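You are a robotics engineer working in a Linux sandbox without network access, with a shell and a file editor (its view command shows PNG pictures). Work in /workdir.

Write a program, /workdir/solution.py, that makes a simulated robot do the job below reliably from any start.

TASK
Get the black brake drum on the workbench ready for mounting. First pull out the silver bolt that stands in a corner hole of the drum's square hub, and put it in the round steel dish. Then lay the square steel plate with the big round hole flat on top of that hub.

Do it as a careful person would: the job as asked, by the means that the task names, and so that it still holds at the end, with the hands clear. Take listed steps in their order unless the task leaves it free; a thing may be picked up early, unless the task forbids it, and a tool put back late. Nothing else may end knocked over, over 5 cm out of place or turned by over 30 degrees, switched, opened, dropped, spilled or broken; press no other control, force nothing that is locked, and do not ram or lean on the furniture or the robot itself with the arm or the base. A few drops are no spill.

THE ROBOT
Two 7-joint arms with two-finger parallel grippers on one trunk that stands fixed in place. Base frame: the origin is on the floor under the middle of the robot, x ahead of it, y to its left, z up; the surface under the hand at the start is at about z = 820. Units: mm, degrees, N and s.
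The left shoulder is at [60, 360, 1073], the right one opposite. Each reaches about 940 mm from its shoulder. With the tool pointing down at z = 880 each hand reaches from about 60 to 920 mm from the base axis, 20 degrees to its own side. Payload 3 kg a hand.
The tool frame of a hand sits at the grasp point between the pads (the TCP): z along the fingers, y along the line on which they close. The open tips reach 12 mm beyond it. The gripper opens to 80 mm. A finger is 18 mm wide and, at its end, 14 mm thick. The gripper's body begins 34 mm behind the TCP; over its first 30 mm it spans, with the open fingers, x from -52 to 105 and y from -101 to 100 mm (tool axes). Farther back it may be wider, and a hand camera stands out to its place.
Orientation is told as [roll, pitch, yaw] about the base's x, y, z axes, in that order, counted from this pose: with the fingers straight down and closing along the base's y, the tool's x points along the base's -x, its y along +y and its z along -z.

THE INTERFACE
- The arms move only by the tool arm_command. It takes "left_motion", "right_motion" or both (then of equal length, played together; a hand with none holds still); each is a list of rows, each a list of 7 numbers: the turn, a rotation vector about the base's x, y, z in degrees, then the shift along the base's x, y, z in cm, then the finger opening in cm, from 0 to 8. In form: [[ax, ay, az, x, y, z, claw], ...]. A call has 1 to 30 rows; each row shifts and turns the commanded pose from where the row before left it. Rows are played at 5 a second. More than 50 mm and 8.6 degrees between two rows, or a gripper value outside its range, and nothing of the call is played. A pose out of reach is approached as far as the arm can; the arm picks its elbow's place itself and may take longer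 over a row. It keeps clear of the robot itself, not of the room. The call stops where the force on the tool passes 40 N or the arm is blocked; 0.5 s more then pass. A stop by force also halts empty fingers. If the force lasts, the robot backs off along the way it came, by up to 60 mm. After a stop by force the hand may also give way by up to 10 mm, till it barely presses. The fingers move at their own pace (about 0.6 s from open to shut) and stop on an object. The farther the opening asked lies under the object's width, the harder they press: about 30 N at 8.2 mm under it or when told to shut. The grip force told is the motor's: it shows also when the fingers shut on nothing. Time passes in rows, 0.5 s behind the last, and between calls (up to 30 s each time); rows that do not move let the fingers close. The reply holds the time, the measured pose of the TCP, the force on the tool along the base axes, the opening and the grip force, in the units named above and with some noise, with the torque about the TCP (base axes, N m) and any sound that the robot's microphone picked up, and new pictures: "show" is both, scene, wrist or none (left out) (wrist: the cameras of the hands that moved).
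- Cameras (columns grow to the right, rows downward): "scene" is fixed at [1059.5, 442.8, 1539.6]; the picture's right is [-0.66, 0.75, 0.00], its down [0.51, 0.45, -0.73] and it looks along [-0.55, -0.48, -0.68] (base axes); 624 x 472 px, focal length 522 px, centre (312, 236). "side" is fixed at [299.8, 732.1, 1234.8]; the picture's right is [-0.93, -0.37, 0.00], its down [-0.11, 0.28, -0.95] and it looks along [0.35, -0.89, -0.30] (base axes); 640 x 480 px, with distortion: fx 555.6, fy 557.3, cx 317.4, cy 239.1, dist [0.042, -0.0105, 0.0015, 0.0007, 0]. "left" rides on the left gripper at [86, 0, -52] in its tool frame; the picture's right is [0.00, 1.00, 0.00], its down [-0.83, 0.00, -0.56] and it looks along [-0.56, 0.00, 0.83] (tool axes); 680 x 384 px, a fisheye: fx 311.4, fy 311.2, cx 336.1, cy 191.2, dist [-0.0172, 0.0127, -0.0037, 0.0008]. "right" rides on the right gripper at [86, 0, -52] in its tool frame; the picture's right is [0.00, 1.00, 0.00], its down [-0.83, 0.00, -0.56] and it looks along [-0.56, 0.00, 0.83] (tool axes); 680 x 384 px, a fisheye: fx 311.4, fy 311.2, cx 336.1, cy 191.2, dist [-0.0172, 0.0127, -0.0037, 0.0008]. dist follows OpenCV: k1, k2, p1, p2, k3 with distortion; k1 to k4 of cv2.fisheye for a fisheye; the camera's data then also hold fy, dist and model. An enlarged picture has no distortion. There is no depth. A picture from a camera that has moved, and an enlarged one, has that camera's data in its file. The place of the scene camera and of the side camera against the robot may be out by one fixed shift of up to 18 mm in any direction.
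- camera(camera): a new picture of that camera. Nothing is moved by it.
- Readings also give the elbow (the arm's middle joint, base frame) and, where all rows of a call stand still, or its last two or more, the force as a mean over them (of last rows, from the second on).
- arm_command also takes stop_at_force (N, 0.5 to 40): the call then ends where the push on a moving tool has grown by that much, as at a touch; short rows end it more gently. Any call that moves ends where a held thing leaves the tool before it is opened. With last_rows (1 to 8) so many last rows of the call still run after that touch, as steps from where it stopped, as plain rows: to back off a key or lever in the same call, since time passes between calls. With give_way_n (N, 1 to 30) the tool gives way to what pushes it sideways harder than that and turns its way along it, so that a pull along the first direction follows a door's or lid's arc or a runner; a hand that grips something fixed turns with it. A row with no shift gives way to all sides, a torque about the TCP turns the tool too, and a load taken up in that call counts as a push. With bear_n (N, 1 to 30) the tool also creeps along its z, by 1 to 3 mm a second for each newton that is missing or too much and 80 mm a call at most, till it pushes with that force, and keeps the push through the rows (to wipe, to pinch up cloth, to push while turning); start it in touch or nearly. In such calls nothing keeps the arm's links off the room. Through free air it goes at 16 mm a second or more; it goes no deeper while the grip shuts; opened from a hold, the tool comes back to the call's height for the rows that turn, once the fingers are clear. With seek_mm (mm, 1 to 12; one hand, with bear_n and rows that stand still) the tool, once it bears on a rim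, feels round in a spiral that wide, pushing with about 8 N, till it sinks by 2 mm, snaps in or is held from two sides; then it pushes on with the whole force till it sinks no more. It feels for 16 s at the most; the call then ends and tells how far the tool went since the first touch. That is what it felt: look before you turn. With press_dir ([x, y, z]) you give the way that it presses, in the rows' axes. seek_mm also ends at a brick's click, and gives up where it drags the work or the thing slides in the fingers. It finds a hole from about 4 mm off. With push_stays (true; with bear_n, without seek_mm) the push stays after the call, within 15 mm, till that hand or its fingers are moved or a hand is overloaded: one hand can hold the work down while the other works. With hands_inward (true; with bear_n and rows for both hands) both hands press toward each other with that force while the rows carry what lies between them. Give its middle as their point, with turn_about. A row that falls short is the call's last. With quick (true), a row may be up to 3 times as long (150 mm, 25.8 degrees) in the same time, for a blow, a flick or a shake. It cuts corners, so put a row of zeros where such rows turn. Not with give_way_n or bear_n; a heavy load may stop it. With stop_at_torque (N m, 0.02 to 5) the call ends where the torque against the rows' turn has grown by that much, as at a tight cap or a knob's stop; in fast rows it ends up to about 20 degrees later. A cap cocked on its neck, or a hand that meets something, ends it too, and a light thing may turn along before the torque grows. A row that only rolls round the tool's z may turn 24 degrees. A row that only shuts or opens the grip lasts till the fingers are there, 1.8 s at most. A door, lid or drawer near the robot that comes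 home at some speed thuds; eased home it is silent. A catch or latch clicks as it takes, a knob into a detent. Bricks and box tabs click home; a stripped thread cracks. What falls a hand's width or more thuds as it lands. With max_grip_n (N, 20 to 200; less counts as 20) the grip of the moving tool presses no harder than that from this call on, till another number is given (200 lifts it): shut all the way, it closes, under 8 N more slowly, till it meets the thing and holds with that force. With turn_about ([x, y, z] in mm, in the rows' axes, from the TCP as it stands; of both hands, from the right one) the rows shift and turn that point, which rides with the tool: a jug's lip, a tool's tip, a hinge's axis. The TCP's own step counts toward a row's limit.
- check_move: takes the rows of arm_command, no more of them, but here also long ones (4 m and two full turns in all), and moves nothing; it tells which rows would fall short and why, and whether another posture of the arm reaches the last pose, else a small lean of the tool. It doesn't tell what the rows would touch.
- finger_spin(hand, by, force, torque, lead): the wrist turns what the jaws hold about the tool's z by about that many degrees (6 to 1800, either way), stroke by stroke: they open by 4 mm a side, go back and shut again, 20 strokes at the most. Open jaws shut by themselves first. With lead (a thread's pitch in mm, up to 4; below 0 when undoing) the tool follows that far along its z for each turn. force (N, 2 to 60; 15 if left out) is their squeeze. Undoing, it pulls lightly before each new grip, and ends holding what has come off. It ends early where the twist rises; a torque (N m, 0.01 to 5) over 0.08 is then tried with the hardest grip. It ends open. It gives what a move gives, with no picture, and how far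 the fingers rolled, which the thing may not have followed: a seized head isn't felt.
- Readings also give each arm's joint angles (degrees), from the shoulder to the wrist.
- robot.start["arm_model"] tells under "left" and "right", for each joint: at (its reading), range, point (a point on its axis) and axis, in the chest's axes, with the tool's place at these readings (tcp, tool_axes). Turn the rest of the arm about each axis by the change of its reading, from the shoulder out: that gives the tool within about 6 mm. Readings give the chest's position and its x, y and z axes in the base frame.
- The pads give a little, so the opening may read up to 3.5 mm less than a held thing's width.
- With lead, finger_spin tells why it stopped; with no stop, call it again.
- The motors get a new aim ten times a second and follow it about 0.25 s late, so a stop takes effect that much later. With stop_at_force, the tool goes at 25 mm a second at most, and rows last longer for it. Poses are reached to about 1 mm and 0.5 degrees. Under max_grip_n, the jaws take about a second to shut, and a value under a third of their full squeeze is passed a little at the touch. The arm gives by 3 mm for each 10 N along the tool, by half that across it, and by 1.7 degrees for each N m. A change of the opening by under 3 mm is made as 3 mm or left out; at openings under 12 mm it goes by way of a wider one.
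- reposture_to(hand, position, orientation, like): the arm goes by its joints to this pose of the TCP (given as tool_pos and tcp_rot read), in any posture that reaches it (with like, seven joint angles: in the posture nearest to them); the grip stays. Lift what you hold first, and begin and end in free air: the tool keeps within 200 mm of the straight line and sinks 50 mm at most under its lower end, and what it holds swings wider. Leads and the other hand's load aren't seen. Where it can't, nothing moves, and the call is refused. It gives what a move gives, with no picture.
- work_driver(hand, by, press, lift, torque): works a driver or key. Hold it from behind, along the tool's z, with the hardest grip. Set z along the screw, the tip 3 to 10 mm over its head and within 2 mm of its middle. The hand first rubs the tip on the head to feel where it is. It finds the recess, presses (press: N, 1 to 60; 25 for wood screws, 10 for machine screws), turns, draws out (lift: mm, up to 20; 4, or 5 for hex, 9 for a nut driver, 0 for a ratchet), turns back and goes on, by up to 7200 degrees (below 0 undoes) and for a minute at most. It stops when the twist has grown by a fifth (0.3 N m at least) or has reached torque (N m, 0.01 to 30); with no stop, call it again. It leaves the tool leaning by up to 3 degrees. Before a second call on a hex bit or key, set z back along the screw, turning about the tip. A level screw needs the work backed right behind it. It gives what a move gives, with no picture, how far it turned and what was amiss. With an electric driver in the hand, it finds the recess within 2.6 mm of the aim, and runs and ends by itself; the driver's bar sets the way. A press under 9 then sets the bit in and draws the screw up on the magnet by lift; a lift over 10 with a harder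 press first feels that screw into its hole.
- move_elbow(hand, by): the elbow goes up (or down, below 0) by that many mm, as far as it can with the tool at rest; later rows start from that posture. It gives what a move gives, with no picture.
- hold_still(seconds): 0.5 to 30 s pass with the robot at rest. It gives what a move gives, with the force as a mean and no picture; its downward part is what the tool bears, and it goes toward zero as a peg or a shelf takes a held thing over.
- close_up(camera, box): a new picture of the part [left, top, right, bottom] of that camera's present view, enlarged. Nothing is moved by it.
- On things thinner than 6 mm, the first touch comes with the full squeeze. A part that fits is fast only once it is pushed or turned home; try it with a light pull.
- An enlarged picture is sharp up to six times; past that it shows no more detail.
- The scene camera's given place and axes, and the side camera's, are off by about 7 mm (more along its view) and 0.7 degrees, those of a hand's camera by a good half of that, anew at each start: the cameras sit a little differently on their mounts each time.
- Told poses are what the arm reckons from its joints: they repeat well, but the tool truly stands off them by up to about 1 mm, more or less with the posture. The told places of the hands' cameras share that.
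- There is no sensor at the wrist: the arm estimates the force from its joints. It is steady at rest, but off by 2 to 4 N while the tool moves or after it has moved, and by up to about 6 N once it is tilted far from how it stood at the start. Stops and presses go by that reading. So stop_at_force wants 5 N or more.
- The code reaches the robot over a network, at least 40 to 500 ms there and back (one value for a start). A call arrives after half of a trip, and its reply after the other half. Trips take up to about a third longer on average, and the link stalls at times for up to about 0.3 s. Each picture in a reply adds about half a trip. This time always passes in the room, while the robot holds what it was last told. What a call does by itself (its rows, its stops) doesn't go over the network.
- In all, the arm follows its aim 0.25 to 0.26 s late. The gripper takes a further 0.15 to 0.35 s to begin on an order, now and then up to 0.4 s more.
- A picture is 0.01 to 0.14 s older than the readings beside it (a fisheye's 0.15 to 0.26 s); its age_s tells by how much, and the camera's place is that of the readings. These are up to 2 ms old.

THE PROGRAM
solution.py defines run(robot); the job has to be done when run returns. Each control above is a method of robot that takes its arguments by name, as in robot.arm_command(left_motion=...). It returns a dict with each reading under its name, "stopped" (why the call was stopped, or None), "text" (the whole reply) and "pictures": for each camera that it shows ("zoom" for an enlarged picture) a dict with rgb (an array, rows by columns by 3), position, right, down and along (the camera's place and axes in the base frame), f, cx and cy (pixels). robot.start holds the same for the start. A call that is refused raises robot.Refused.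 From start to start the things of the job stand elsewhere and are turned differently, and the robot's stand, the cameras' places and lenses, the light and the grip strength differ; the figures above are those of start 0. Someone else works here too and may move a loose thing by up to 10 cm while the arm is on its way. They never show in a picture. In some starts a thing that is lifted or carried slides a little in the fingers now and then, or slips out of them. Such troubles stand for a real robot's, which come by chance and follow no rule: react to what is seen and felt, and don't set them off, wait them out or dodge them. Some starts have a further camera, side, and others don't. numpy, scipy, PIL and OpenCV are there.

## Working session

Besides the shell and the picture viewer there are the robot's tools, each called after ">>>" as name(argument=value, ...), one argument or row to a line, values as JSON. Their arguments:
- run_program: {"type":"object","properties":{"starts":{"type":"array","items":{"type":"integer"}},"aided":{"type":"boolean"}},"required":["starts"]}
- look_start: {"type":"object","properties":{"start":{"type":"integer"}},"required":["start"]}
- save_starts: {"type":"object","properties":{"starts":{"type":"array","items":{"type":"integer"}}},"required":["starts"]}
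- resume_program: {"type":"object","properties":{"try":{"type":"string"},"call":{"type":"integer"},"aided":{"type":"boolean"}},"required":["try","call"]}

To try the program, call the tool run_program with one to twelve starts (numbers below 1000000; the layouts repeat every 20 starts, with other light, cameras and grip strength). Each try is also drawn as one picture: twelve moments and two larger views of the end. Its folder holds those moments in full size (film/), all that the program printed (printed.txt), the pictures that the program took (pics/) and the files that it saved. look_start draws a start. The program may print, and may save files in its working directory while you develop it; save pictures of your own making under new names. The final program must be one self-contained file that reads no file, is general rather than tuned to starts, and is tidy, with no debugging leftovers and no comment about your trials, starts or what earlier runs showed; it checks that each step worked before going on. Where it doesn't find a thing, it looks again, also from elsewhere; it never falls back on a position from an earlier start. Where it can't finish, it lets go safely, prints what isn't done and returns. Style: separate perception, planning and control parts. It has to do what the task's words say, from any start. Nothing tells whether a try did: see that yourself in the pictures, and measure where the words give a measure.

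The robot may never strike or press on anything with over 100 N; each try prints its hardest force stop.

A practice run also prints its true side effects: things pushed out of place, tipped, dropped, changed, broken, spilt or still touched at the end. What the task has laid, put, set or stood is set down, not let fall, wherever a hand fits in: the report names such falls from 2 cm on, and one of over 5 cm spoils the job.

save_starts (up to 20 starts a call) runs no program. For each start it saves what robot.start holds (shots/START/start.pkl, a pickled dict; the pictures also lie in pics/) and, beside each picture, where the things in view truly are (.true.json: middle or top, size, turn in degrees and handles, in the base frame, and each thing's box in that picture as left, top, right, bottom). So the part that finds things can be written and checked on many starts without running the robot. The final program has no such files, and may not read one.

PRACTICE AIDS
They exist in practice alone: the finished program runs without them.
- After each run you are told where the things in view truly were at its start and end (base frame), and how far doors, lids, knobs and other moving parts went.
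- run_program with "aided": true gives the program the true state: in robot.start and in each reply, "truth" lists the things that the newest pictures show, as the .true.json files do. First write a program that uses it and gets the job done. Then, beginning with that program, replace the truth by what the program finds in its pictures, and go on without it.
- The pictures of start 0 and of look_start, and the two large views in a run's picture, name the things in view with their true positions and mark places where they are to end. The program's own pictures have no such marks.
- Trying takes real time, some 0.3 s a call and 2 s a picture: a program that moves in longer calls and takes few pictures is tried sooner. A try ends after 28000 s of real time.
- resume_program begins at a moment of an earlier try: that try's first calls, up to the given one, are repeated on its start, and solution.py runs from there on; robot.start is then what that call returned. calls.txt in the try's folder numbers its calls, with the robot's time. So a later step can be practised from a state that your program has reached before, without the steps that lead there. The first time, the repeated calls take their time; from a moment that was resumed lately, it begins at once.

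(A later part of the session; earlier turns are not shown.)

```bash
cd /workdir && cat src/e_job.py
```

```text
class Cell:
    """The robot at its bench: it gets the arms about, and keeps what is known of the things up to date."""

    def __init__(self, robot):
        self.robot = robot
        self.arms = [Arm(robot, side) for side in SIDES]
        self.world = World()
        self.ruled_out = []         # (part, place) where a close look did not show that part

    def way(self, arm, goals, then=lambda goal: [], load=()):
        """Waypoints to the first of the goals that the arm can reach, and can go on from as `then` tells; or None."""
        for goal in goals[:12]:
            waypoints = route(arm.reach, self.world, arm.aim, goal, load)
            if arm.can_pass(waypoints + then(goal)):
                return waypoints
        return self.way(arm, goals, then) if goals and not load and self.unwind(arm, goals[0].pos) else None

    def unwind(self, arm, point):
        """Brings an arm that is wound up into an easy posture, high up on its way to a point. Tells whether it did."""
        for start in (arm.aim, arm.reach.drawn_in(arm.aim)) if arm.is_wound_up else ():
            waypoints = route(arm.reach, self.world, arm.aim, start.at_height(max(start.pos[2], FREE_AIR)))
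            if arm.can_pass(waypoints):
                arm.move(waypoints, arm.pace)
                arm.reposture(arm.reach.drawn_in(Pose(point, arm.reach.direction(point))).at_height(FREE_AIR))
                return not arm.is_wound_up
        return False

    def go(self, arm, goals, *options, **named):
        """Follows the way to one of the goals, and returns that goal."""
        waypoints = self.way(arm, goals, *options, **named)
        if waypoints is None:
            raise Trouble(f"the {arm.side} arm has no way to where it is needed")
        arm.move(waypoints, arm.pace)
        return waypoints[-1]

    def views_from(self, arm, choices):
        """Views of the hand camera: one from each list of poses in which the arm can reach any."""
        for goals in choices:
            waypoints = self.way(arm, goals)
            if waypoints:
                arm.move(waypoints, arm.pace)
                yield arm.view()

    def hover(self, arm, goals, then=lambda goal: [], load=()):
        """Goes to over the first of the goals that the arm can reach; returns that goal."""
        def onward(above):
            return [above.raised(-HOVER), *then(above.raised(-HOVER))]

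        return self.go(arm, [goal.raised(HOVER) for goal in goals], onward, load).raised(-HOVER)

    def park(self, *arms):
        for arm in arms:
            if span(arm.aim.pos, arm.reach.rest.pos) > 10:
                self.go(arm, [arm.reach.rest])

    def engage(self, arm):
        self.park(*(other for other in self.arms if other is not arm))

    def fixed_view(self, camera="scene"):
        self.park(*self.arms)
        return View.of(self.robot.camera(camera=camera)["pictures"][camera])

    def overviews(self):
        """Views of the whole bench: from the fixed cameras first, then from the hands."""
        for camera in ("scene", "side"):
            if camera in self.robot.start["pictures"]:
                yield self.fixed_view(camera)
        for arm in self.arms:
            self.engage(arm)
            yield from self.views_from(arm, ([pose] for pose in arm.reach.lookouts()))

    def seek(self, *parts):
        """Finds roughly those of the parts whose place is not known."""
        missing = [part for part in parts if getattr(self.world, part.name) is None]
        views = self.overviews()
        while missing:
            view = next(views, None)
            if view is None:
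                self.ruled_out.clear()
                raise Trouble(f"the {missing[0].name} is nowhere to be seen")
            for part in list(missing):
                avoided = [place for other, place in self.ruled_out if other is part]
                avoided += [self.world.drum] if self.world.drum is not None else []
                for place in rough_places(view, part, BENCH_Z):
                    if all(span(place.pos, other.pos) > 60 for other in avoided):
                        setattr(self.world, part.name, place)
                        missing.remove(part)
                        break

    def sight(self, arm, part):
        """Finds a part in a new picture from where the hand is. Returns that view, and how far the part has moved."""
        known = getattr(self.world, part.name)
        picture = arm.picture()
        place = arm.eye.find(picture, part, known.pos, 130)
        if place is None:
            return arm.eye.view(picture), np.inf
        place = place.turned(180) if abs(wrap(place.yaw - known.yaw)) > 90 else place
        setattr(self.world, part.name, place)
        return arm.eye.view(picture), span(place.pos, known.pos) + abs(wrap(place.yaw - known.yaw))

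    def examine(self, arm, part, windings, **framing):
        """Looks at a part from several sides, following it if it is not where it was; returns the views."""
        views = []
        for winding in (*windings, windings[0], -windings[0] + 30):
            known = getattr(self.world, part.name)
            self.go(arm, look_poses(arm.reach, self.world, known.above(part.top), winding, **framing))
            view, shift = self.sight(arm, part)
            views = [*views, view] if shift < 25 else [view] if shift < 60 else []
            if len(views) == len(windings):
                return views
        if views:
            return views
        self.ruled_out.append((part, known))
        setattr(self.world, part.name, None)
        raise Trouble(f"the {part.name} is not where it was thought to be")

    def confirm(self, arm, part):
        """Updates the place of a part from where the hand hovers; returns its small shift.

        Where too little of the part is in the picture to measure it, the piece that shows has to be in its place.
        """
        known = getattr(self.world, part.name)
        view, shift = self.sight(arm, part)
        cut_off = np.isinf(shift) and share_shown(view, part.outline, known) < 0.85
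        if shift > 10 and not (cut_off and has_stayed(view, part.rough_outline, known)):
            raise Trouble(f"the {part.name} is not seen in its place")
        return getattr(self.world, part.name).pos - known.pos

    def slide_drum(self, arm, goal):
        """Takes the drum by its boss, eases some of its weight, and slides it along the bench to a point."""
        world = self.world
        arm.grip(80)
        self.examine(arm, DRUM, (55, -55))
        shift = drum_stroke(world, goal)
        arm.grip(BOSS_OPENING)
        grasp = self.hover(arm, ranked(boss_grasps(arm.reach, world, shift)), lambda grasp: [grasp.shifted(shift)])
        grasp = grasp.shifted(self.confirm(arm, DRUM))
        if arm.feel(grasp):
            raise Trouble("the fingers met something beside the boss")
        arm.grip(0)
        arm.play([grasp.raised(1.5 * PRELOAD)])
        arm.feel(arm.aim.shifted(shift), DRUM_FORCE)
        world.drum = replace(world.drum, pos=world.drum.pos + (arm.pos - grasp.pos) * (1, 1, 0))
        arm.grip(80)
        arm.withdraw()
        self.examine(arm, DRUM, (55, -55))

    def filled_holes(self, arm, expected):
        """Looks at the drum, and tells which corner holes of its hub are not seen to be empty.

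        If those are more than expected, it also looks from higher up, since the boss may have hidden one.
        """
        empty = np.zeros(len(CORNER_HOLES), bool)
        for windings, framing in (((55, -55), {}), ((90, -90), {"height": 170, "angle": 24})):
            for view in self.examine(arm, DRUM, windings, **framing):
                empty |= open_holes(view, self.world.drum)
            if np.sum(~empty) <= expected:
                break
        return CORNER_HOLES[~empty]


# ======================================================================================
# The job
# ======================================================================================

ATTEMPTS = 10
HARMLESS_FALL = 30.0


class BoltStep:
    """Brings the bolt from its hole in the hub into the dish."""

    def __init__(self, cell):
        self.cell, self.world = cell, cell.world
        self.lead = self.arm = None     # the arm that is best placed for this step, and the one at work
        self.survey = []            # (pose of the hand or None, view), from while the bolt's place was known
        self.blind_spot = None      # where the bolt was in those views, and would not show as a change
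        self.trusted = BOLT_SURE    # the score from which a sighting of the bolt outweighs a change under the drum
        self.loosened = self.delivered = False
        self.came_down = False      # whether the bolt last left the hand low in the dish
        self.tries_in_dish = 5      # left for taking up a bolt that fell into the dish
        self.slide_back = None      # the arm that has slid the drum off a dropped bolt, and where the drum belongs

    @property
    def goal(self):
        return "the drum is not back in its place" if self.delivered else "the bolt is not in the dish"

    def attempt(self):
        self.cell.seek(DRUM, DISH)
        if not self.loosened:
            self.lead = min(self.cell.arms, key=lambda arm: max(
                span(arm.reach.shoulder, self.world.drum.pos) + 30, span(arm.reach.shoulder, self.world.dish.pos)))
        if not self.delivered:
            self.deliver()
        if self.slide_back:
            self.put_drum_back()

    def deliver(self):
        if not (self.arm and self.arm.holds):
            lost_at = (self.arm or self.lead).last_held_at
            self.use(self.lead)
            self.arm.grip(80)
            if self.loosened:
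                self.retrieve(lost_at)
            else:
                self.take_from_hub()
        if self.arm.holds:
            self.lay_in_dish()
        self.delivered = True

    def use(self, arm):
        self.arm = arm
        self.cell.engage(arm)

    def take_from_hub(self):
        scene = self.cell.fixed_view()
        holes = self.cell.filled_holes(self.arm, 1)
        if len(holes) != 1:
            raise Trouble(f"{len(holes)} holes of the hub look filled")
        head = self.world.drum.to_base((*holes[0], BOLT_TOP))
        self.take_survey(scene, head + box_points((-11, 11), (-11, 11), (2, HUB_TOP - BOLT_TOP)))
        self.pull(head)

    def take_survey(self, scene, bolt_space):
        """Keeps pictures of the drum and of the way to the dish, so that a dropped bolt would show as a change."""
        arm, world = self.arm, self.world
        views = [(arm.aim, view) for view in self.cell.views_from(arm, survey_poses(arm.reach, world))]
        world.drum = by_label([view for _, view in views], world.drum)
        self.survey = [(None, scene)] + [(pose, view.without(bolt_space)) for pose, view in views]
        self.blind_spot = bolt_space.mean(axis=0)

    def pull(self, head):
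        """Draws the bolt out of its hole; `head` is the place of its top."""
        arm, world = self.arm, self.world
        on_drum = world.drum.to_own(head)
        arm.grip(0)
        grasp = self.cell.hover(arm, ranked(bolt_grasps(arm.reach, world, head)),
                                lambda grasp: [grasp.raised(THREAD_START).swung(head, UNSCREW).raised(HOVER)])
        self.cell.confirm(arm, DRUM)
        grasp, head = grasp.shifted(world.drum.to_base(on_drum) - head), world.drum.to_base(on_drum)

        touch = touch_pose(grasp, head)
        arm.move([touch.raised(25)], SLOW)
        touched = arm.feel(touch.raised(-OVERRUN))
        standing = arm.pos[2] - touch.pos[2]
        if not touched or not has_stayed(arm.view(), DRUM.rough_outline, world.drum):
            raise Trouble("the bolt's head was not felt where it was seen")
        arm.move([grasp.raised(standing + BOLT_HEAD + 3)], SLOW)
        arm.grip(BOLT_OPENING)
        if arm.feel(grasp.raised(standing)):
            raise Trouble("the fingers met something beside the bolt")
        arm.settle(grasp.raised(standing))
        arm.grip(0)
        if not 11 < arm.width < 18.5:
            raise Trouble(f"the fingers shut to {arm.width:.0f} mm, not on the bolt's head")
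        bolt = Place(head + (standing - BOLT_LENGTH / 2) * UP).seen_from(arm)
        self.loosened = True
        self.unscrew(grasp.raised(standing + (THREAD_START if standing < THREAD_START / 2 else 0)), head)
        self.lift(bolt, grasp.pos[2] + HOVER)

    def unscrew(self, at_thread, head):
        """Draws the bolt up to where its thread catches, and frees it by turning anticlockwise under a light pull."""
        arm = self.arm
        arm.feel(at_thread, PULL_FORCE, 0.25)
        for _ in range(3):
            pulling = arm.aim.at_height(arm.pos[2] + PRELOAD)
            arm.play([pulling.swung(head, UNSCREW / 3 * share) for share in (0, 0, *np.linspace(0, 1, 15))])
            if not arm.feel(arm.aim.at_height(at_thread.pos[2] + 15), PULL_FORCE, 1.0):
                return
        raise Trouble("the bolt is still caught in its hole")

    def lift(self, bolt, z):
        self.arm.holds, self.came_down = bolt, False
        self.arm.move([self.arm.aim.at_height(z)], SLOW)
        self.check_hold()

    def check_hold(self):
        if self.arm.width < EMPTY or not self.arm.holds:
            raise Trouble("the bolt has slipped out")

    def retrieve(self, lost_at):
        """Finds the bolt after it has left the hand, and takes it up again unless it may stay where it lies."""
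        arm, world = self.arm, self.world
        contents = self.chart_dish()
        heads = [world.drum.to_base((*hole, BOLT_TOP)) for hole in self.cell.filled_holes(arm, 1)]
        pairs = self.repeat_survey()
        changes = Changes.between(pairs, world.relief(lost_at))
        fits = []
        for spot in [*(head - 12 * UP for head in heads), *changes.spots(), self.blind_spot]:
            fits.append(self.inspect(spot, changes.assumed_at(self.blind_spot)))
            for head in heads:
                if stands_in_hole(fits[-1], head):
                    return self.pull(head)
            if fits[-1].score > BOLT_SURE:
                break
        bolt = max(fits, key=lambda fit: fit.score)
        hidden = change_under_drum(pairs, world.drum, CLEAR_CHANGE if bolt.score > BOLT_LIKELY else FAINT_CHANGE)
        if hidden is not None and bolt.score < self.trusted:
            bolt = self.uncover(hidden) or bolt
        if bolt.score < BOLT_LIKELY:
            raise Trouble("the dropped bolt is nowhere to be seen")
        return self.take_from_dish(bolt, contents) if self.is_in_dish(bolt) else self.pick_up(bolt, contents)

    def is_in_dish(self, bolt):
        return bolt.score > BOLT_LIKELY and span(bolt.pos, self.world.dish.pos) < DISH_FLOOR_RADIUS

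    def take_from_dish(self, bolt, contents):
        """Takes up a bolt that fell into the dish from high up, to lay it down properly; if need be, it is first
        rolled away from the wall."""
< truncated lines 310-357 >
... not self.arm):
            grasps = ranked(loose_grasps(arm.reach, self.world, bolt, contents))
            if grasps:
                self.use(arm)
            if self.cell.way(arm, [grasp.raised(HOVER) for grasp in grasps], lambda above: [above.raised(-HOVER)]):
                return grasps
        return []

    def uncover(self, spot):
        """Slides the drum off a spot at its foot and returns the place of the bolt there; None if it has no room."""
        cell, world = self.cell, self.world
        bench = bench_chart([view for pose, view in self.survey if pose], world.drum.pos, DRUM_RADIUS + 85)
        slides = ranked((cost + (arm is not self.lead), (arm, goal))
                        for arm in cell.arms for cost, goal in drum_slides(arm.reach, world, bench, spot))
        if not slides:
            return None
        arm, goal = slides[0]
        self.slide_back = self.slide_back or (arm, world.drum.pos)
        self.use(arm)
        cell.slide_drum(arm, goal)
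        self.use(self.lead)
        bolt = self.inspect(spot)
        if bolt.score < BOLT_LIKELY:
            self.trusted = BOLT_LIKELY
            self.put_drum_back()
            raise Trouble("the bolt does not show where the drum stood over it")
        self.take_survey(cell.fixed_view(), bolt.to_base(box_points((-11, 11), (-11, 11), (-22, 22))))
        return bolt

    def put_drum_back(self):
        arm, home = self.slide_back
        if span(self.world.drum.pos, home) > 8:
            self.use(arm)
            self.cell.slide_drum(arm, home)
        if span(self.world.drum.pos, home) > 20:
            raise Trouble("the drum did not slide back")
        self.slide_back = None

    def straddle(self, grasps):
        """Brings the open fingers down beside the loose bolt; where something is in their way, it tries elsewhere."""
        arm = self.arm
        for tries_left in range(4)[::-1]:
            grasp = self.cell.hover(arm, grasps)
            arm.grip(grasp.opening)
            if arm.feel(grasp.raised(-2)):
                arm.play([arm.aim.raised(1.5)])
            grasps = [other for other in grasps
                      if span(other.pos, grasp.pos) > 8 or abs(wrap(other.yaw - grasp.yaw, 180)) > 40]
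            if arm.pos[2] < grasp.pos[2] + 5 or not (grasps and tries_left):
                return grasp
            arm.rise()

    def pick_up(self, bolt, contents):
        grasps = self.choose_grasps(bolt, contents)
        room = span(bolt.pos, self.world.drum.pos) - DRUM_RADIUS
        if bolt.pos[2] < BENCH_Z + DRUM_UNDERSIDE and room < (22 if grasps else 55):
            bolt = self.uncover(bolt.pos) or bolt
            grasps = self.choose_grasps(bolt, contents)
        if not grasps:
            raise Trouble("neither hand can get at the dropped bolt")
        grasp, arm = self.straddle(grasps), self.arm
        arm.grip(0)
        if arm.width < EMPTY:
            raise Trouble("the fingers missed the bolt")
        held = bolt.seen_from(arm)
        if arm.feel(arm.aim.shifted(12 * (bolt.axes[:, 2] if bolt.lean < 55 else UP)), PULL_FORCE):
            raise Trouble("what the fingers hold does not come up")
        self.lift(held, grasp.pos[2] + HOVER)

    def lay_in_dish(self):
        arm, world = self.arm, self.world
        contents = self.chart_dish()
        laying = self.cell.hover(arm, bolt_layings(arm.reach, world, arm.holds, arm.width + RELEASE, contents))
        laying = laying.shifted(self.cell.confirm(arm, DISH))
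        arm.feel(laying.raised(-4))
        self.came_down = not arm.holds and arm.last_held_at[2] < laying.pos[2] + HARMLESS_FALL
        self.check_hold()
        if arm.pos[2] > laying.pos[2] + 14 or not has_stayed(arm.view(), DISH.outline, world.dish):
            raise Trouble("the bolt did not get down into the dish")
        laid_at = np.append(arm.holds.carried_by(arm).pos[:2], BENCH_Z + DISH_FLOOR + FLANGE_RADIUS)
        self.came_down = True
        self.let_go()
        arm.grip(80)
        if not self.is_in_dish(self.inspect(laid_at)):
            raise Trouble("the bolt does not show where it was laid in the dish")

    def let_go(self):
        self.arm.holds = None
        self.arm.grip(self.arm.width + RELEASE)
        self.arm.rise()

    def recover(self):
        """Gets the hand clear after a trouble. It keeps the bolt if that is out of its hole."""
        arm = self.arm
        if arm is None:
            return
        arm.grip(arm.opening)
        if arm.width < EMPTY:
            arm.holds = None
        if not arm.holds and arm.opening == 0:
            arm.grip(arm.width + RELEASE)
        if arm.pos[2] < BENCH_Z + 220:
            arm.rise()

    def give_up(self):
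        """Sets a bolt that is still in the hand down on the bench, and leaves the drum where it belongs."""
        arm = self.arm
        if arm and arm.holds:
            self.cell.hover(arm, bench_layings(arm.reach, self.world))
            if arm.feel(arm.aim.at_height(BENCH_Z)):
                self.let_go()
        if self.slide_back and not arm.holds:
            self.put_drum_back()


class PlateStep:
    """Lays the plate on the hub."""
    goal = "the plate does not lie flat on the hub"

    def __init__(self, cell):
        self.cell, self.world = cell, cell.world
        self.arm = None
        self.pick_up = None         # the pose at which the held plate was taken
        self.unfit_spots = []       # where the plate could not be set down
        self.mounted = False

    def attempt(self):
        for _ in range(4):
            if not self.mounted:
                self.cell.seek(DRUM, DISH, PLATE)
                plan = self.choose()
                {"mount": self.mount, "lift": self.shift, "slide": self.slide, "drag": self.drag}[plan.kind](plan)
        if not self.mounted:
            raise Trouble("the plate could not be brought within reach of the hub")
        self.check()

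    def chart_bench(self):
        """Charts the bare bench from the scene camera, set right by the drum, whose place a hand has measured."""
        world, view = self.world, self.cell.fixed_view()
        plate, drum = rough_place_near(view, PLATE, world.plate), rough_place_near(view, DRUM, world.drum)
        if plate:
            chart = bench_chart([view], plate.pos, PLATE_RADIUS + 35).without([plate.pos], PLATE_RADIUS + 12)
            shift = world.drum.pos - drum.pos if drum else world.plate.pos - plate.pos
            world.bench = Chart(chart.grid + shift, chart.taken)
        if world.bench:
            world.bench = world.bench.blocked([world.dish.pos, *self.unfit_spots], DISH_RADIUS)

    def choose(self):
        """Plans the next move of the plate, looks at it with the arm that is to make it, and goes over it."""
        cell, world = self.cell, self.world
        self.chart_bench()
        reaches = [arm.reach for arm in cell.arms]
        for arm in dict.fromkeys(cell.arms[reaches.index(reach)] for reach in handiest(reaches, world)):
            self.arm = arm
            cell.engage(arm)
            arm.grip(80)
            sees_drum = bool(ranked(mounts(arm.reach, world)))
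            if sees_drum and len(cell.filled_holes(arm, 0)):
                raise Trouble("the hub is not bare")
            cell.examine(arm, PLATE, (0,) if sees_drum else (55, -55))
            arm.grip(0)
            plans = [plan for plan in transfers(reaches, world) if plan.reach is arm.reach]
            plans = [plan for plan in plans if sees_drum or plan.kind != "mount"][:15]
            plan = self.approach(plans)
            if not plan and plans and cell.unwind(arm, world.plate.pos):
                plan = self.approach(plans)
            if plan:
                return replace(plan, grasp=plan.grasp.shifted(cell.confirm(arm, PLATE)))
        raise Trouble("neither arm has a way to move the plate")

    def approach(self, plans):
        """Goes over the grasp of the first plan that the arm can carry out, and returns that plan, or None."""
        arm = self.arm
        for plan in plans:
            there = route(arm.reach, self.world, arm.aim, plan.grasp.raised(HOVER))
            lifted = plan.kind in ("mount", "lift")
            onward = route(arm.reach, self.world, there[-1], plan.laying.raised(OVER_BOSS)) if lifted else []
            if arm.can_pass([*there, plan.grasp, *onward, plan.laying]):
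                arm.move(there)
                return plan
        return None

    def enter(self, grasp):
        """Puts the shut fingers into the plate's hole, down to the bench. Returns the grasp, set right by what
        was seen and felt."""
        arm, world = self.arm, self.world
        arm.move([grasp.raised(25)], SLOW)
        lift = PLATE_THICK - spread_depth(grasp.tilt)
        touched = arm.feel(grasp.raised(-lift - OVERRUN))
        plate = sight_held_plate(arm.view(), world.plate)
        if not touched or plate is None or arm.pos[2] > grasp.pos[2] + 4:
            raise Trouble("the fingers did not get into the plate's hole")
        grasp = grasp.shifted((plate.pos - world.plate.pos) * (1, 1, 0)).at_height(arm.pos[2] - 0.6 + lift)
        world.plate = plate.laid_at(BENCH_Z)
        return grasp

    def slide(self, plan):
        """Slides the plate along the bench, with the shut fingers in its hole."""
        arm = self.arm
        grasp = self.enter(plan.grasp).at_height(arm.pos[2] + 2)
        arm.move([grasp], SLOW)
        stuck = arm.feel(plan.laying.at_height(grasp.pos[2]), SLIDE_FORCE, 5.0)
        self.world.plate = replace(self.world.plate, pos=self.world.plate.pos + (arm.pos - grasp.pos) * (1, 1, 0))
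        arm.move([arm.aim.shifted(4 * heading(bearing(grasp.pos - arm.pos)))], SLOW)
        arm.rise()
        if stuck:
            raise Trouble("the plate met something on the bench")

    def drag(self, plan):
        """Draws the plate along the bench, with the finger tips pressed on it."""
        shift = (plan.laying.pos - plan.grasp.pos) * (1, 1, 0)
        self.arm.drag(plan.grasp, shift, DRAG_FORCE)
        self.world.plate = replace(self.world.plate, pos=self.world.plate.pos + shift)

    def lift(self, plan):
        """Lifts the plate on the fingers, spread in its hole."""
        arm = self.arm
        self.pick_up = self.enter(plan.grasp)
        arm.settle(self.pick_up)
        arm.grip(SPREAD)
        if not self.has_hold():
            raise Trouble("the fingers found no hold in the plate's hole")
        arm.holds = self.world.plate.seen_from(arm)
        arm.rise()
        if not self.has_hold():
            raise Trouble("the plate has slipped off the fingers")

    def has_hold(self):
        return self.arm.width < SPREAD - 3

    def check_hold(self, view):
        """Sees how the plate hangs on the fingers, and returns the space that it takes up."""
        arm = self.arm
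        plate = sight_held_plate(view, arm.holds.carried_by(arm), np.outer((-8, -4, 0, 4, 8), arm.axes[:, 1]))
        if plate is None or not self.has_hold():
            raise Trouble("the plate is not seen in the hand")
        arm.holds = plate.seen_from(arm)
        return plate.to_base(PLATE_HULL)

    def shift(self, plan):
        self.lift(plan)
        self.set_down(plan.laying)

    def set_down(self, laying):
        arm = self.arm
        self.cell.hover(arm, [laying], load=[arm.holds.to_base(PLATE_HULL)])
        if not arm.feel(laying.raised(-OVERRUN), SEAT_FORCE) or arm.pos[2] > laying.pos[2] + 12:
            self.unfit_spots.append(laying.pos)
            raise Trouble("the plate did not come down on the bench")
        self.world.plate = arm.holds.carried_by(arm).laid_at(BENCH_Z)
        self.let_go()

    def mount(self, plan):
        def over_boss():
            return min((pose for _, pose in hub_layings(arm.reach, world, arm.holds, arm.aim)),
                       key=lambda pose: abs(pose.yaw - plan.laying.yaw))

        def check_drum():
            view = arm.view()
            if not has_stayed(view.without(self.check_hold(view)), DRUM_EDGE, world.drum):
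                raise Trouble("the drum has moved")

        arm, world = self.arm, self.world
        self.lift(plan)
        self.cell.go(arm, [over_boss().raised(OVER_BOSS)], load=[arm.holds.to_base(PLATE_HULL)])
        check_drum()
        laying = over_boss()
        arm.settle(laying.raised(6))
        if not arm.feel(laying.raised(-PLATE_THICK / 2 - OVERRUN), SEAT_FORCE):
            raise Trouble("the plate did not come down on the boss")
        check_drum()
        self.let_go()
        self.mounted = True

    def let_go(self):
        """Shuts the fingers and draws them out of the hole; spreading them again shows that the plate has stayed."""
        arm = self.arm
        arm.play([arm.aim.raised(1.5)])
        arm.grip(0)
        arm.rise(OVER_BOSS)
        arm.grip(SPREAD)
        if self.has_hold():
            raise Trouble("the plate has not come off the fingers")
        arm.holds = None
        arm.rise()

    def check(self):
        """Sees that the plate lies flat on the hub, round the boss. If it is not on the hub, it has to be sought."""
        arm, world = self.arm, self.world
        seat = world.drum.above(HUB_TOP)
        arm.grip(80)
        on_hub = False
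        for view in self.cell.views_from(arm, (look_poses(arm.reach, world, seat, w) for w in (0, 55, -55))):
            plate, _ = locate(view, PLATE.outline, seat, 30, (0, 6, 12), lean=5.0)
            if plate.score > SURE and plate.lean < 2.5 and span(plate.pos, seat) < 5 and plate.pos[2] < seat[2] + 4:
                return
            on_hub = on_hub or plate.score > SURE
        if not on_hub:
            self.mounted, world.plate = False, None
        raise Trouble("the plate is not seen flat on the hub")

    def recover(self):
        """Gets the hand clear after a trouble. A plate that is still in it goes back to where it was taken."""
        arm = self.arm
        if arm is None:
            return
        if arm.holds and not self.has_hold():
            arm.holds = self.world.plate = None
        if arm.holds:
            self.set_down(self.pick_up)
        elif arm.pos[2] < BENCH_Z + 220:
            arm.rise()

    give_up = recover


def carry_out(step, refusal):
    """Tries a step until it has worked; if it will not, lets go safely. Tells whether it is done."""
    for action in (step.attempt, step.recover) * ATTEMPTS + (step.give_up,):
        try:
            action()
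            if action == step.attempt:
                return True
        except (Trouble, refusal) as trouble:
            print(f"Trouble: {trouble}.")
    return False


def run(robot):
    cell = Cell(robot)
    steps = [BoltStep(cell), PlateStep(cell)]
    while steps and carry_out(steps[0], robot.Refused):
        steps.pop(0)
    for step in steps:
        print(f"Not done: {step.goal}.")
    try:
        cell.park(*cell.arms)
    except (Trouble, robot.Refused) as trouble:
        print(f"The hands are not parked: {trouble}.")
```

```bash
cd /workdir && sed -n 300,362p src/e_job.py; cat src/d_ctl.py
```

```text
        if bolt.score < BOLT_LIKELY:
            raise Trouble("the dropped bolt is nowhere to be seen")
        return self.take_from_dish(bolt, contents) if self.is_in_dish(bolt) else self.pick_up(bolt, contents)

    def is_in_dish(self, bolt):
        return bolt.score > BOLT_LIKELY and span(bolt.pos, self.world.dish.pos) < DISH_FLOOR_RADIUS

    def take_from_dish(self, bolt, contents):
        """Takes up a bolt that fell into the dish from high up, to lay it down properly; if need be, it is first
        rolled away from the wall."""
        if self.came_down or not self.tries_in_dish:
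            return print("The bolt lies in the dish, and is left there.")
        self.tries_in_dish -= 1
        for _ in range(3):
            touches = ranked(rollings(self.arm.reach, self.world, bolt))
            if not touches:
                break
            self.arm.grip(0)
            shift = ROLL_STROKE * away_from_wall(bolt, self.world.dish)
            self.arm.drag(self.cell.hover(self.arm, touches), shift, ROLL_FORCE)
            self.arm.grip(80)
            contents, bolt = self.chart_dish(), self.inspect(bolt.pos + shift / 2)
            if not self.is_in_dish(bolt):
                raise Trouble("the bolt does not show where it was rolled to")
        self.pick_up(bolt, contents)

    def repeat_survey(self):
        """Takes the pictures of the survey once more; returns pairs of the earlier and the new view."""
        pairs = []
        for pose, before in self.survey[::-1]:
            if pose:
                self.cell.go(self.arm, [pose])
            pairs.append((before, self.arm.view() if pose else self.cell.fixed_view()))
        return pairs

    def inspect(self, spot, changes=None):
        """Looks at a spot from all round, and returns the likeliest place of the bolt there.

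        It looks from above first, and if that leaves a doubt, also at a slant.
        """
        arm, world = self.arm, self.world
        all_round, views, bolt = np.linspace(*WINDING[arm.side], 9), [], Place(spot)
        for windings, framing in ((all_round[1::2], (90, 26)), (all_round[::-2], (70, 44))):
            choices = (look_poses(arm.reach, world, spot, winding, *framing) for winding in windings)
            views += self.cell.views_from(arm, ([p for p in poses if not world.hides(spot, p)] for poses in choices))
            if len(views) > 1:
                bolt = fit_bolt(views, spot, world.floors, changes)
                if not BOLT_LIKELY < bolt.score < BOLT_PLAIN:
                    break
        return bolt

    def chart_dish(self):
        view, = self.cell.examine(self.arm, DISH, (0,), **DISH_FRAMING)
        return dish_chart(view, self.world.dish)

    def choose_grasps(self, bolt, contents):
        """Grasps of the loose bolt, best first, by the arm at work, or else by the other one, which then takes over."""
        for arm in sorted(self.cell.arms, key=lambda arm: arm is not self.arm):
            grasps = ranked(loose_grasps(arm.reach, self.world, bolt, contents))
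            if grasps:
                self.use(arm)
            if self.cell.way(arm, [grasp.raised(HOVER) for grasp in grasps], lambda above: [above.raised(-HOVER)]):
                return grasps
# ======================================================================================
# Control
# ======================================================================================

FAST, CARRY, SLOW, CREEP = 45.0, 26.0, 12.0, 2.0    # longest row, in mm
ROW_TURN, ROW_LIMIT = 8.0, 28
TOUCH_FORCE, SEAT_FORCE, ROLL_FORCE, PULL_FORCE = 6.0, 8.0, 8.0, 10.0
DRAG_FORCE, SLIDE_FORCE, DRUM_FORCE = 15.0, 20.0, 34.0
OVERRUN = 12.0                      # how far past an expected touch the tool feels, since the arm gives
PRELOAD = 3.0                       # how far the arm has to give to pull lightly
EMPTY, RELEASE = 0.5, 11.0          # shut fingers narrower than this hold nothing; how far they open to let go
FREE_AIR = BENCH_Z + 310            # from this height on, the hand may swing as it likes
DISH_FRAMING = {"height": 135, "angle": 18}


def row_between(a, b, opening):
    spin = Rotation.from_matrix(b.axes @ a.axes.T).as_rotvec(degrees=True)
    return [float(value) for value in (*spin, *(b.pos - a.pos) / 10, opening / 10)]


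def rows_through(poses, opening):
    return [row_between(a, b, opening) for a, b in zip(poses, poses[1:])]


class Arm:
    """Moves one arm. Rows count from the commanded pose, so that pose is tracked here as `aim`."""

    def __init__(self, robot, side):
        self.robot, self.side = robot, side
        self.reach, self.eye = Reach(side, robot.start), Eye()
        self.reading = robot.start
        self.aim = self.measured(0.0)
        self.easy_joints = self.joints
        self.opening = float(np.clip(round(self.width), 0, 80))
        self.holds = None           # the place of a held thing in the tool frame
        self.last_held_at = self.pos

    @property
    def pace(self):
        return CARRY if self.holds else FAST

    @property
    def axes(self):
        return turn("xyz", self.reading[self.side + "_tcp_rot"]) @ TOOL_DOWN

    @property
    def pos(self):
        return np.array(self.reading[self.side + "_tool_pos"], float)

    def to_base(self, points):
        return self.pos + np.asarray(points) @ self.axes.T

    @property
    def width(self):
        return float(self.reading[self.side + "_width"])

    @property
    def joints(self):
        return [float(angle) for angle in self.reading[self.side + "_joint angles"]]

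    @property
    def is_wound_up(self):
        """Whether the upper arm has turned far about itself, which leaves the shoulder little room to swing."""
        return abs(self.joints[2] - self.easy_joints[2]) > 60

    def measured(self, about_yaw):
        """The pose that the readings tell, with the winding nearest to that yaw."""
        _, tilt, yaw = self.reading[self.side + "_tcp_rot"]
        return Pose(self.pos, about_yaw + wrap(yaw - about_yaw), tilt)

    def can_pass(self, waypoints):
        """Asks the robot whether the tool can go through the waypoints from where it is."""
        poses = [self.aim]
        for goal in waypoints:
            start = poses[-1]
            count = int(abs(goal.yaw - start.yaw) / 60) + 1
            poses += [start.towards(goal, (k + 1) / count) for k in range(count)]
        try:
            reply = self.robot.check_move(**{self.side + "_motion": rows_through(poses, self.opening)})
        except self.robot.Refused:
            return False
        return "would fall short" not in reply["text"]

    def play(self, poses, **options):
        """Plays one call through the poses, and tells why it was stopped, if it was."""
        rows = rows_through([self.aim, *poses], self.opening)
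        was_gripping = self.opening == 0 and self.width > EMPTY
        self.reading = self.robot.arm_command(**{self.side + "_motion": rows}, **options)
        stopped = self.reading["stopped"]
        if was_gripping:
            self.last_held_at = self.pos
        if stopped and "left the tool" in stopped:
            self.holds = None
        if stopped:
            yaw = self.reading[self.side + "_tcp_rot"][2]
            near = min([self.aim, *poses],
                       key=lambda pose: np.linalg.norm(pose.pos - self.pos) + abs(wrap(pose.yaw - yaw)))
            self.aim = self.measured(near.yaw)
        else:
            self.aim = poses[-1]
        return stopped

    def move(self, waypoints, pace=FAST):
        """Goes through the waypoints, easing in and out of each leg."""
        for goal in waypoints:
            start = self.aim
            angle = np.hypot(goal.yaw - start.yaw, goal.tilt - start.tilt)
            length = 1.5 * max(np.linalg.norm(goal.pos - start.pos) / pace, angle / min(ROW_TURN, pace / 4))
            calls = int(np.ceil(length / ROW_LIMIT)) if length > 0.05 else 0
            for call in range(calls):
                time = np.linspace(0, 1, int(np.ceil(length / calls)) + 1)[1:]
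                stopped = self.play([start.towards(goal, (call + s) / calls) for s in time * time * (3 - 2 * time)])
                if stopped:
                    raise Trouble(f"the {self.side} arm was stopped ({stopped})")
            miss = np.linalg.norm(self.pos - goal.pos)
            if miss > 8:
                self.aim = self.measured(goal.yaw)
                raise Trouble(f"the {self.side} arm fell short by {miss:.0f} mm")

    def settle(self, goal, tolerance=1.0):
        """Goes to a pose nearby, and trims away what the arm misses it by."""
        self.move([goal], SLOW)
        for _ in range(2):
            miss = goal.pos - self.pos
            if np.linalg.norm(miss) < tolerance:
                break
            self.play([self.aim.shifted(0.7 * miss)])

    def feel(self, goal, force=TOUCH_FORCE, pace=CREEP):
        """Goes gently toward a pose, and tells whether it met something on the way. A stop counts once it repeats."""
        last_stop = None
        while True:
            start = self.aim
            count = int(np.ceil(max(np.linalg.norm(goal.pos - start.pos) / pace, abs(goal.yaw - start.yaw) / 5, 1)))
            steps = [start.towards(goal, (k + 1) / count) for k in range(count)]
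            if self.play(steps[:ROW_LIMIT], stop_at_force=force):
                if last_stop is not None and np.linalg.norm(self.pos - last_stop) < 1.5:
                    return True
                last_stop = self.pos
            elif count <= ROW_LIMIT:
                return False

    def drag(self, touch, shift, force):
        """Feels down onto a thing that the finger tips meet at that pose, and presses on it while going sideways."""
        self.move([touch.raised(15)], SLOW)
        if not self.feel(touch.raised(-OVERRUN)):
            raise Trouble("the thing to be drawn along was not felt where it was seen")
        start = self.aim
        self.play([start.shifted(shift * share) for share in (0, 0, 0, 0, *np.linspace(0, 1, 22))],
                  bear_n=force, press_dir=[0, 0, -1])
        self.withdraw()

    def withdraw(self):
        """Rises off a thing that it has pushed along. The arm has given way, so the aim is read anew in free air."""
        self.play([self.aim.raised(OVERRUN)])
        self.aim = self.measured(self.aim.yaw)
        self.rise()

    def reposture(self, pose):
        """Goes to a pose by the joints, into the posture that is most like the one at the start."""
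        self.reading = self.robot.reposture_to(hand=self.side, position=[float(value) for value in pose.pos],
                                               orientation=[0.0, pose.tilt, pose.yaw], like=self.easy_joints)
        self.aim = self.measured(pose.yaw)

    def grip(self, opening):
        self.opening = opening
        self.play([self.aim])

    def rise(self, height=HOVER):
        self.move([self.aim.raised(height)], SLOW)

    def picture(self):
        return self.robot.camera(camera=self.side)["pictures"][self.side]

    def view(self):
        return self.eye.view(self.picture())
```

```bash
cd /workdir && grep -n "class Grasp" -A 22 src/*.py | head -50; grep -n "def loose_grasps" -B2 -A 75 src/c_plan.py; cat src/x_drop.py; cat src/x_over.py
```

```text
src/c_plan.py:225:class Grasp(Pose):
src/c_plan.py-226-    """A pose of the tool, and the opening with which the fingers come down to it."""
src/c_plan.py-227-    opening: float = 0.0
src/c_plan.py-228-
src/c_plan.py-229-
src/c_plan.py-230-def bolt_between_pads(bolt, pose):
src/c_plan.py-231-    """How pads at that pose would meet a loose bolt: a cost, the height of the touch, and its span along their line."""
src/c_plan.py-232-    local = bolt.seen_from(pose)
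src/c_plan.py-233-    way = local.axes[:, 2]
src/c_plan.py-234-    along, radius = BOLT_RINGS.T
src/c_plan.py-235-    x, y, _ = (local.pos + along[:, None] * way).T
src/c_plan.py-236-    ahead, aside = (radius * np.sqrt(max(1 - part ** 2, 0)) for part in way[:2])
src/c_plan.py-237-    on_pads, near = abs(x) < FINGER_HALF_WIDTH - 1, abs(x) - ahead < FINGER_HALF_WIDTH + 2
src/c_plan.py-238-    if not on_pads.any():
src/c_plan.py-239-        return np.inf, 0.0, (0.0, 0.0)
src/c_plan.py-240-    ring = np.argmax(on_pads * (radius - abs(x) / 20))
src/c_plan.py-241-    cost = min(3 * abs(way[1]), 13 - 12 * abs(way[1])) + abs(x[ring]) / 8 + abs(along[ring]) / 25
src/c_plan.py-242-    cost += 0.5 * (radius[near].max() > radius[ring])
src/c_plan.py-243-    return cost, bolt.above(along[ring])[2], ((y - aside)[near].min(), (y + aside)[near].max())
src/c_plan.py-244-
src/c_plan.py-245-
src/c_plan.py-246-def straddles(pose, low, high):
src/c_plan.py-247-    """(cost, grasp) of the ways, best first, to have the fingers round a span of their line.
256-
257-
258:def loose_grasps(reach, world, bolt, contents):
259-    """(cost, grasp) of the ways to take a bolt that lies, leans or stands somewhere, best across its shank.
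260-
261-    contents: the chart of the dish, whose other things the fingers should keep off.
262-    """
263-    def sweep(grasp, width):
264-        return grasp.to_base(box_points((-7, 0, 7), np.linspace(-0.5, 0.5, 11) * width, (TIP_LENGTH,)))
265-
266-    def has_room(grasp):
267-        fingers = grasp.to_base(finger_points(grasp.opening))
268-        swept = np.vstack([sweep(grasp, grasp.opening) + 3 * UP] + [fingers + lift * UP for lift in (3, 13, 23, 33)])
269-        return (world.gap(grasp.to_base(HAND_POINTS), 0, DRUM_IN_DETAIL) > 1
270-                and world.gap(swept, 0, DRUM_IN_DETAIL, True) > 1.5)
271-
272-    others = contents.without(bolt.to_base(BOLT_RINGS[:, :1] * UP), 13)
273-    yaws = reach.yaws(bolt.pos, 10) + wrap(bearing(bolt.axes[:, 2]) - reach.direction(bolt.pos), 10)
274-    for yaw, tilt, ahead in itertools.product(yaws, (0, -7, -14, -21, 12, 25, 38), range(-28, 29, 4)):
275-        pose = Pose(bolt.pos + heading(yaw) * (ahead + 5 * np.sin(np.radians(tilt))), yaw, tilt).raised(5)
276-        cost, z, (low, high) = bolt_between_pads(bolt, pose)
277-        pose = pose.at_height(z + pose.tip_drop)
278-        cost += abs(tilt) / 20 + reach.strain(pose, pose.raised(HOVER))
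279-        if np.isfinite(cost) and world.gap(pose.to_base(HAND_POINTS), 0, DRUM_IN_DETAIL) > -20:
280-            options = straddles(pose, low, high)
281-            if span(bolt.pos, world.dish.pos) < DISH_RADIUS:
282-                options = sorted(((more + 15 * others.share_taken(sweep(grasp, grasp.opening + 26)), grasp)
283-                                  for more, grasp in options), key=lambda option: option[0])
284-            for more, grasp in itertools.islice((option for option in options if has_room(option[1])), 1):
285-                yield cost + more + reach.crowding(grasp, world, 1.0, DRUM_IN_DETAIL), grasp
286-
287-
288-def touch_pose(pose, point):
289-    """The pose, turned like `pose`, that has the lowest edge of the shut finger tips at a point."""
290-    return pose.shifted(point - pose.to_base((-FINGER_HALF_WIDTH * np.sign(pose.tilt), 0, TIP_LENGTH)))
291-
292-
293-def away_from_wall(bolt, dish):
294-    """The way in which a lying bolt has to roll to get nearer to the middle of the dish."""
295-    across = heading(bearing(bolt.axes[:, 2]) + 90)
296-    return across if across @ (dish.pos - bolt.pos) > 0 else -across
297-
298-
299-def rollings(reach, world, bolt):
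300-    """(cost, pose) of the ways to put the shut finger tips on the flange of a bolt that lies along the wall of the
301-    dish. There are none where a finger fits between the two."""
302-    way = away_from_wall(bolt, world.dish)
303-    if bolt.lean < 60 or span(bolt.pos - 22 * way, world.dish.pos) < DISH_FLOOR_RADIUS - 2:
304-        return
305-    crest = np.append(bolt.above(6)[:2], BENCH_Z + DISH_FLOOR + 2 * FLANGE_RADIUS)
306-    for turns, inward in itertools.product((-2, -1, 0, 1, 2), (-2, 0, 2, 4, 6)):
307-        pose = touch_pose(Pose(crest, bearing(way) + 90 + 180 * turns), crest + inward * way)
308-        if world.dish_gap(pose.to_base(finger_points(0))).min() > 2.5:
309-            yield inward / 4 + reach.strain(pose, pose.raised(HOVER)) + reach.crowding(pose, world), pose
310-
311-
312-def drum_slides(reach, world, bench, spot):
313-    """(cost, goal) of the ways to slide the drum off a spot at its foot: over bare bench, and not toward an edge."""
314-    here, radius = world.drum.pos, span(world.drum.pos, spot)
315-    for off in range(-70, 71, 10):
316-        ahead, aside, _ = radius * heading(off)
317-        shift = max(np.sqrt(DRUM_BERTH ** 2 - aside ** 2) - ahead, 25) * heading(bearing(here - spot) + off)
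318-        goal, inset = here + shift, bench.inset(here + shift)
319-        if inset > DRUM_STANCE and span(goal, world.dish.pos) > DRUM_RADIUS + DISH_RADIUS + 10:
320-            rim = goal + circle(DRUM_RADIUS + 10, 0).points
321-            cost = min((cost for cost, _ in boss_grasps(reach, world, drum_stroke(world, goal))), default=np.inf)
322-            cost += np.linalg.norm(shift) / 30 + max(0, DRUM_RADIUS - inset) / 15
323-            yield cost + np.sum((bench.room(rim) < 1) & (span(rim, here) > DRUM_BERTH)) / 4, goal
324-
325-
326-def drum_stroke(world, goal):
327-    """The shift of the hand that brings the drum to a point."""
328-    return goal - world.drum.pos + DRUM_LAG * heading(bearing(goal - world.drum.pos))
329-
330-
331-def boss_grasps(reach, world, shift):
332-    """(cost, pose) of the grasps of the drum's boss, closing about along the shift, with which it can be slid."""
333-    seat = world.drum.above(HUB_TOP + 2.5)

_lay = BoltStep.lay_in_dish
ATTEMPTS = 8
def _drop(self):
    n = getattr(self, 'dropped', 0)
    if n >= 2:
        return _lay(self)
    self.dropped = n + 1
    arm, world = self.arm, self.world
    if n == 0:
        self.top = arm.aim
        self.rng = np.random.default_rng(int(abs(self.cell.robot.start['left_tool_pos'][0] * 10 + world.dish.pos[0] * 1000)))
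    else:
        self.cell.go(arm, [self.top])
    goal = look_poses(arm.reach, world, world.dish.above(DISH_FLOOR), 0, **DISH_FRAMING)[0]
    path = [arm.aim] + route(arm.reach, world, arm.aim, goal)
    k = int(np.argmax([span(a.pos, b.pos) for a, b in zip(path, path[1:])]))
    arm.move(path[1:k + 1], CARRY)
    s = np.linspace(0, 1, 20)[1:]
    poses = [path[k].towards(path[k + 1], x) for x in s * s * (3 - 2 * s)]
    rows = rows_through([arm.aim, *poses], 0)
    j = int(self.rng.integers(0, 15)) if n == 0 else int(self.rng.integers(11, 18))
    for r in rows[j:]: r[6] = min(arm.width / 10 + 2, 8)
    arm.reading = arm.robot.arm_command(**{arm.side + '_motion': rows})
    arm.aim = arm.measured(poses[-1].yaw) if arm.reading['stopped'] else poses[-1]
    arm.holds = None
    arm.last_held_at = poses[min(j + 2, len(poses) - 1)].pos
    raise Trouble('drop %d' % j)
BoltStep.lay_in_dish = _drop
PlateStep.attempt = lambda self: None

_lay, _pull = BoltStep.lay_in_dish, BoltStep.pull
ATTEMPTS = 7
def _pull2(self, head):
    if not hasattr(self, 'spot'):
        world, cell = self.world, self.cell
        rng = np.random.default_rng(int(abs(cell.robot.start['left_tool_pos'][0] * 10 + world.dish.pos[0] * 1000)))
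        way = bearing(world.dish.pos - world.drum.pos) + rng.uniform(-40, 40)
        self.home, own = world.drum.pos, world.drum.to_own(head)
        self.spot = self.home + rng.uniform(100, 122) * heading(way)
        bench = bench_chart([view for pose, view in self.survey if pose], world.drum.pos, DRUM_RADIUS + 85)
        def clear(arm, goal):
            g = ranked(boss_grasps(arm.reach, world, goal - world.drum.pos))[:1]
            return g and span(g[0].to_base(finger_points(80)), head).min() > 14 and span(g[0].to_base(finger_points(45)), head).min() > 14
        slides = ranked((cost + (arm is not self.lead), (arm, goal)) for arm in cell.arms for cost, goal in drum_slides(arm.reach, world, bench, self.spot))
        n = len(slides); slides = [s for s in slides if clear(*s)]
        print('slides', n, len(slides))
        if not slides: raise SystemExit
        self.slider, goal = slides[0]
        self.use(self.slider); cell.slide_drum(self.slider, goal + (goal - self.home) * .2)
        self.use(self.lead)
        head = world.drum.to_base(own)
    _pull(self, head)
def _drop(self):
    if getattr(self, 'dropped', 0):
        return _lay(self)
    arm, world, cell = self.arm, self.world, self.cell
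    poses = [Pose(self.spot + 35 * UP, yaw, tilt) for yaw in arm.reach.yaws(self.spot, 10) for tilt in (0, 10, 20, 30)]
    poses = ranked((arm.reach.strain(p) + arm.reach.crowding(p, world, 3) - p.tilt / 100, p) for p in poses)
    cell.hover(arm, poses)
    arm.feel(arm.aim.at_height(BENCH_Z + 15))
    self.let_go()
    self.dropped = 1
    for _ in range(3):
        miss = self.home - world.drum.pos
        if np.linalg.norm(miss) > 5:
            self.use(self.slider); cell.slide_drum(self.slider, self.home)
    arm.last_held_at = self.spot + 150 * UP
    raise Trouble('placed, drum off by %.0f' % span(self.home, world.drum.pos))
BoltStep.lay_in_dish, BoltStep.pull = _drop, _pull2
_cud = change_under_drum
def change_under_drum(pairs, drum, least):
    s = _cud(pairs, drum, least)
    print('hidden', None if s is None else (np.round(s), 'r %.0f' % span(s, drum.pos)))
    return s
_rs = BoltStep.repeat_survey
def _rs2(self):
    pairs = _rs(self)
    self.nsv = getattr(self, 'nsv', 0) + 1
    pk = lambda v: (v.picture, v.tone.astype(np.float16), v.pos, v.axes)
    import pickle
    pickle.dump(dict(pairs=[(pk(a), pk(b)) for a, b in pairs], drum=(self.world.drum.pos, self.world.drum.axes), dish=self.world.dish.pos, truth=_t2(self)), open('pairs%d.pkl' % self.nsv, 'wb'))
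    return pairs
BoltStep.repeat_survey = _rs2
```

```bash
cd /workdir && sed -n 222,257p src/c_plan.py; grep -n "BOLT_RINGS\|FLANGE_RADIUS =\|BOLT_LENGTH" src/a_head.py; ls runs | tail -8; tail -40 runs/069_start760905/printed.txt
```

```text
@dataclass(frozen=True)
class Grasp(Pose):
    """A pose of the tool, and the opening with which the fingers come down to it."""
    opening: float = 0.0


def bolt_between_pads(bolt, pose):
    """How pads at that pose would meet a loose bolt: a cost, the height of the touch, and its span along their line."""
    local = bolt.seen_from(pose)
    way = local.axes[:, 2]
    along, radius = BOLT_RINGS.T
    x, y, _ = (local.pos + along[:, None] * way).T
    ahead, aside = (radius * np.sqrt(max(1 - part ** 2, 0)) for part in way[:2])
    on_pads, near = abs(x) < FINGER_HALF_WIDTH - 1, abs(x) - ahead < FINGER_HALF_WIDTH + 2
    if not on_pads.any():
        return np.inf, 0.0, (0.0, 0.0)
    ring = np.argmax(on_pads * (radius - abs(x) / 20))
    cost = min(3 * abs(way[1]), 13 - 12 * abs(way[1])) + abs(x[ring]) / 8 + abs(along[ring]) / 25
    cost += 0.5 * (radius[near].max() > radius[ring])
    return cost, bolt.above(along[ring])[2], ((y - aside)[near].min(), (y + aside)[near].max())


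def straddles(pose, low, high):
    """(cost, grasp) of the ways, best first, to have the fingers round a span of their line.

    Close to a wall, one finger of the wide open hand can rake a thing in.
    """
    wide = 77 - (high - low)
    for depth, (left, right) in itertools.product((8, 5, 3), ((9, 9), (3, 9), (9, 3), (3, 3), (3, wide), (wide, 3))):
        middle = pose.to_base((0, (low - left + high + right) / 2, 0)) - depth * UP
        cost = (8 - depth) / 5 + (abs(9 - left) + abs(9 - right)) / 12
        yield cost, Grasp(middle, pose.yaw, pose.tilt, high - low + left + right)


29:BOLT_TOP, BOLT_LENGTH, BOLT_HEAD, FLANGE_RADIUS = 140.0, 41.0, 9.0, 10.5
30:BOLT_RINGS = np.array([(along, 4.8) for along in np.linspace(-20.5, 9.0, 11)]     # from its middle, and radius
75:    return float((BOLT_RINGS @ (-np.cos(np.radians(lean)), np.sin(np.radians(lean)))).max())
068_start659784
068_start70216
068_start760905
068_start81437
068_start872126
068_start92658
068_start983347
069_start760905
[48 72s] Trouble: the right arm was stopped (stopped in row 12 (right hand): the held thing left the tool).
[106 145s] insp v9 r232 s0.51 l100 err 1 tr 231
[124 185s] Trouble: the bolt did not get down into the dish.
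[135 196s] Trouble: the bolt did not get down into the dish.
[146 207s] Trouble: the bolt did not get down into the dish.
[189 260s] insp v9 r269 s0.36 l170 err 71 tr 203
[189 260s] Trouble: the bolt does not show where it was laid in the dish.
[246 335s] insp v9 r204 s0.47 l150 err 1 tr 204
[246 335s] The bolt lies in the dish, and is left there.
```

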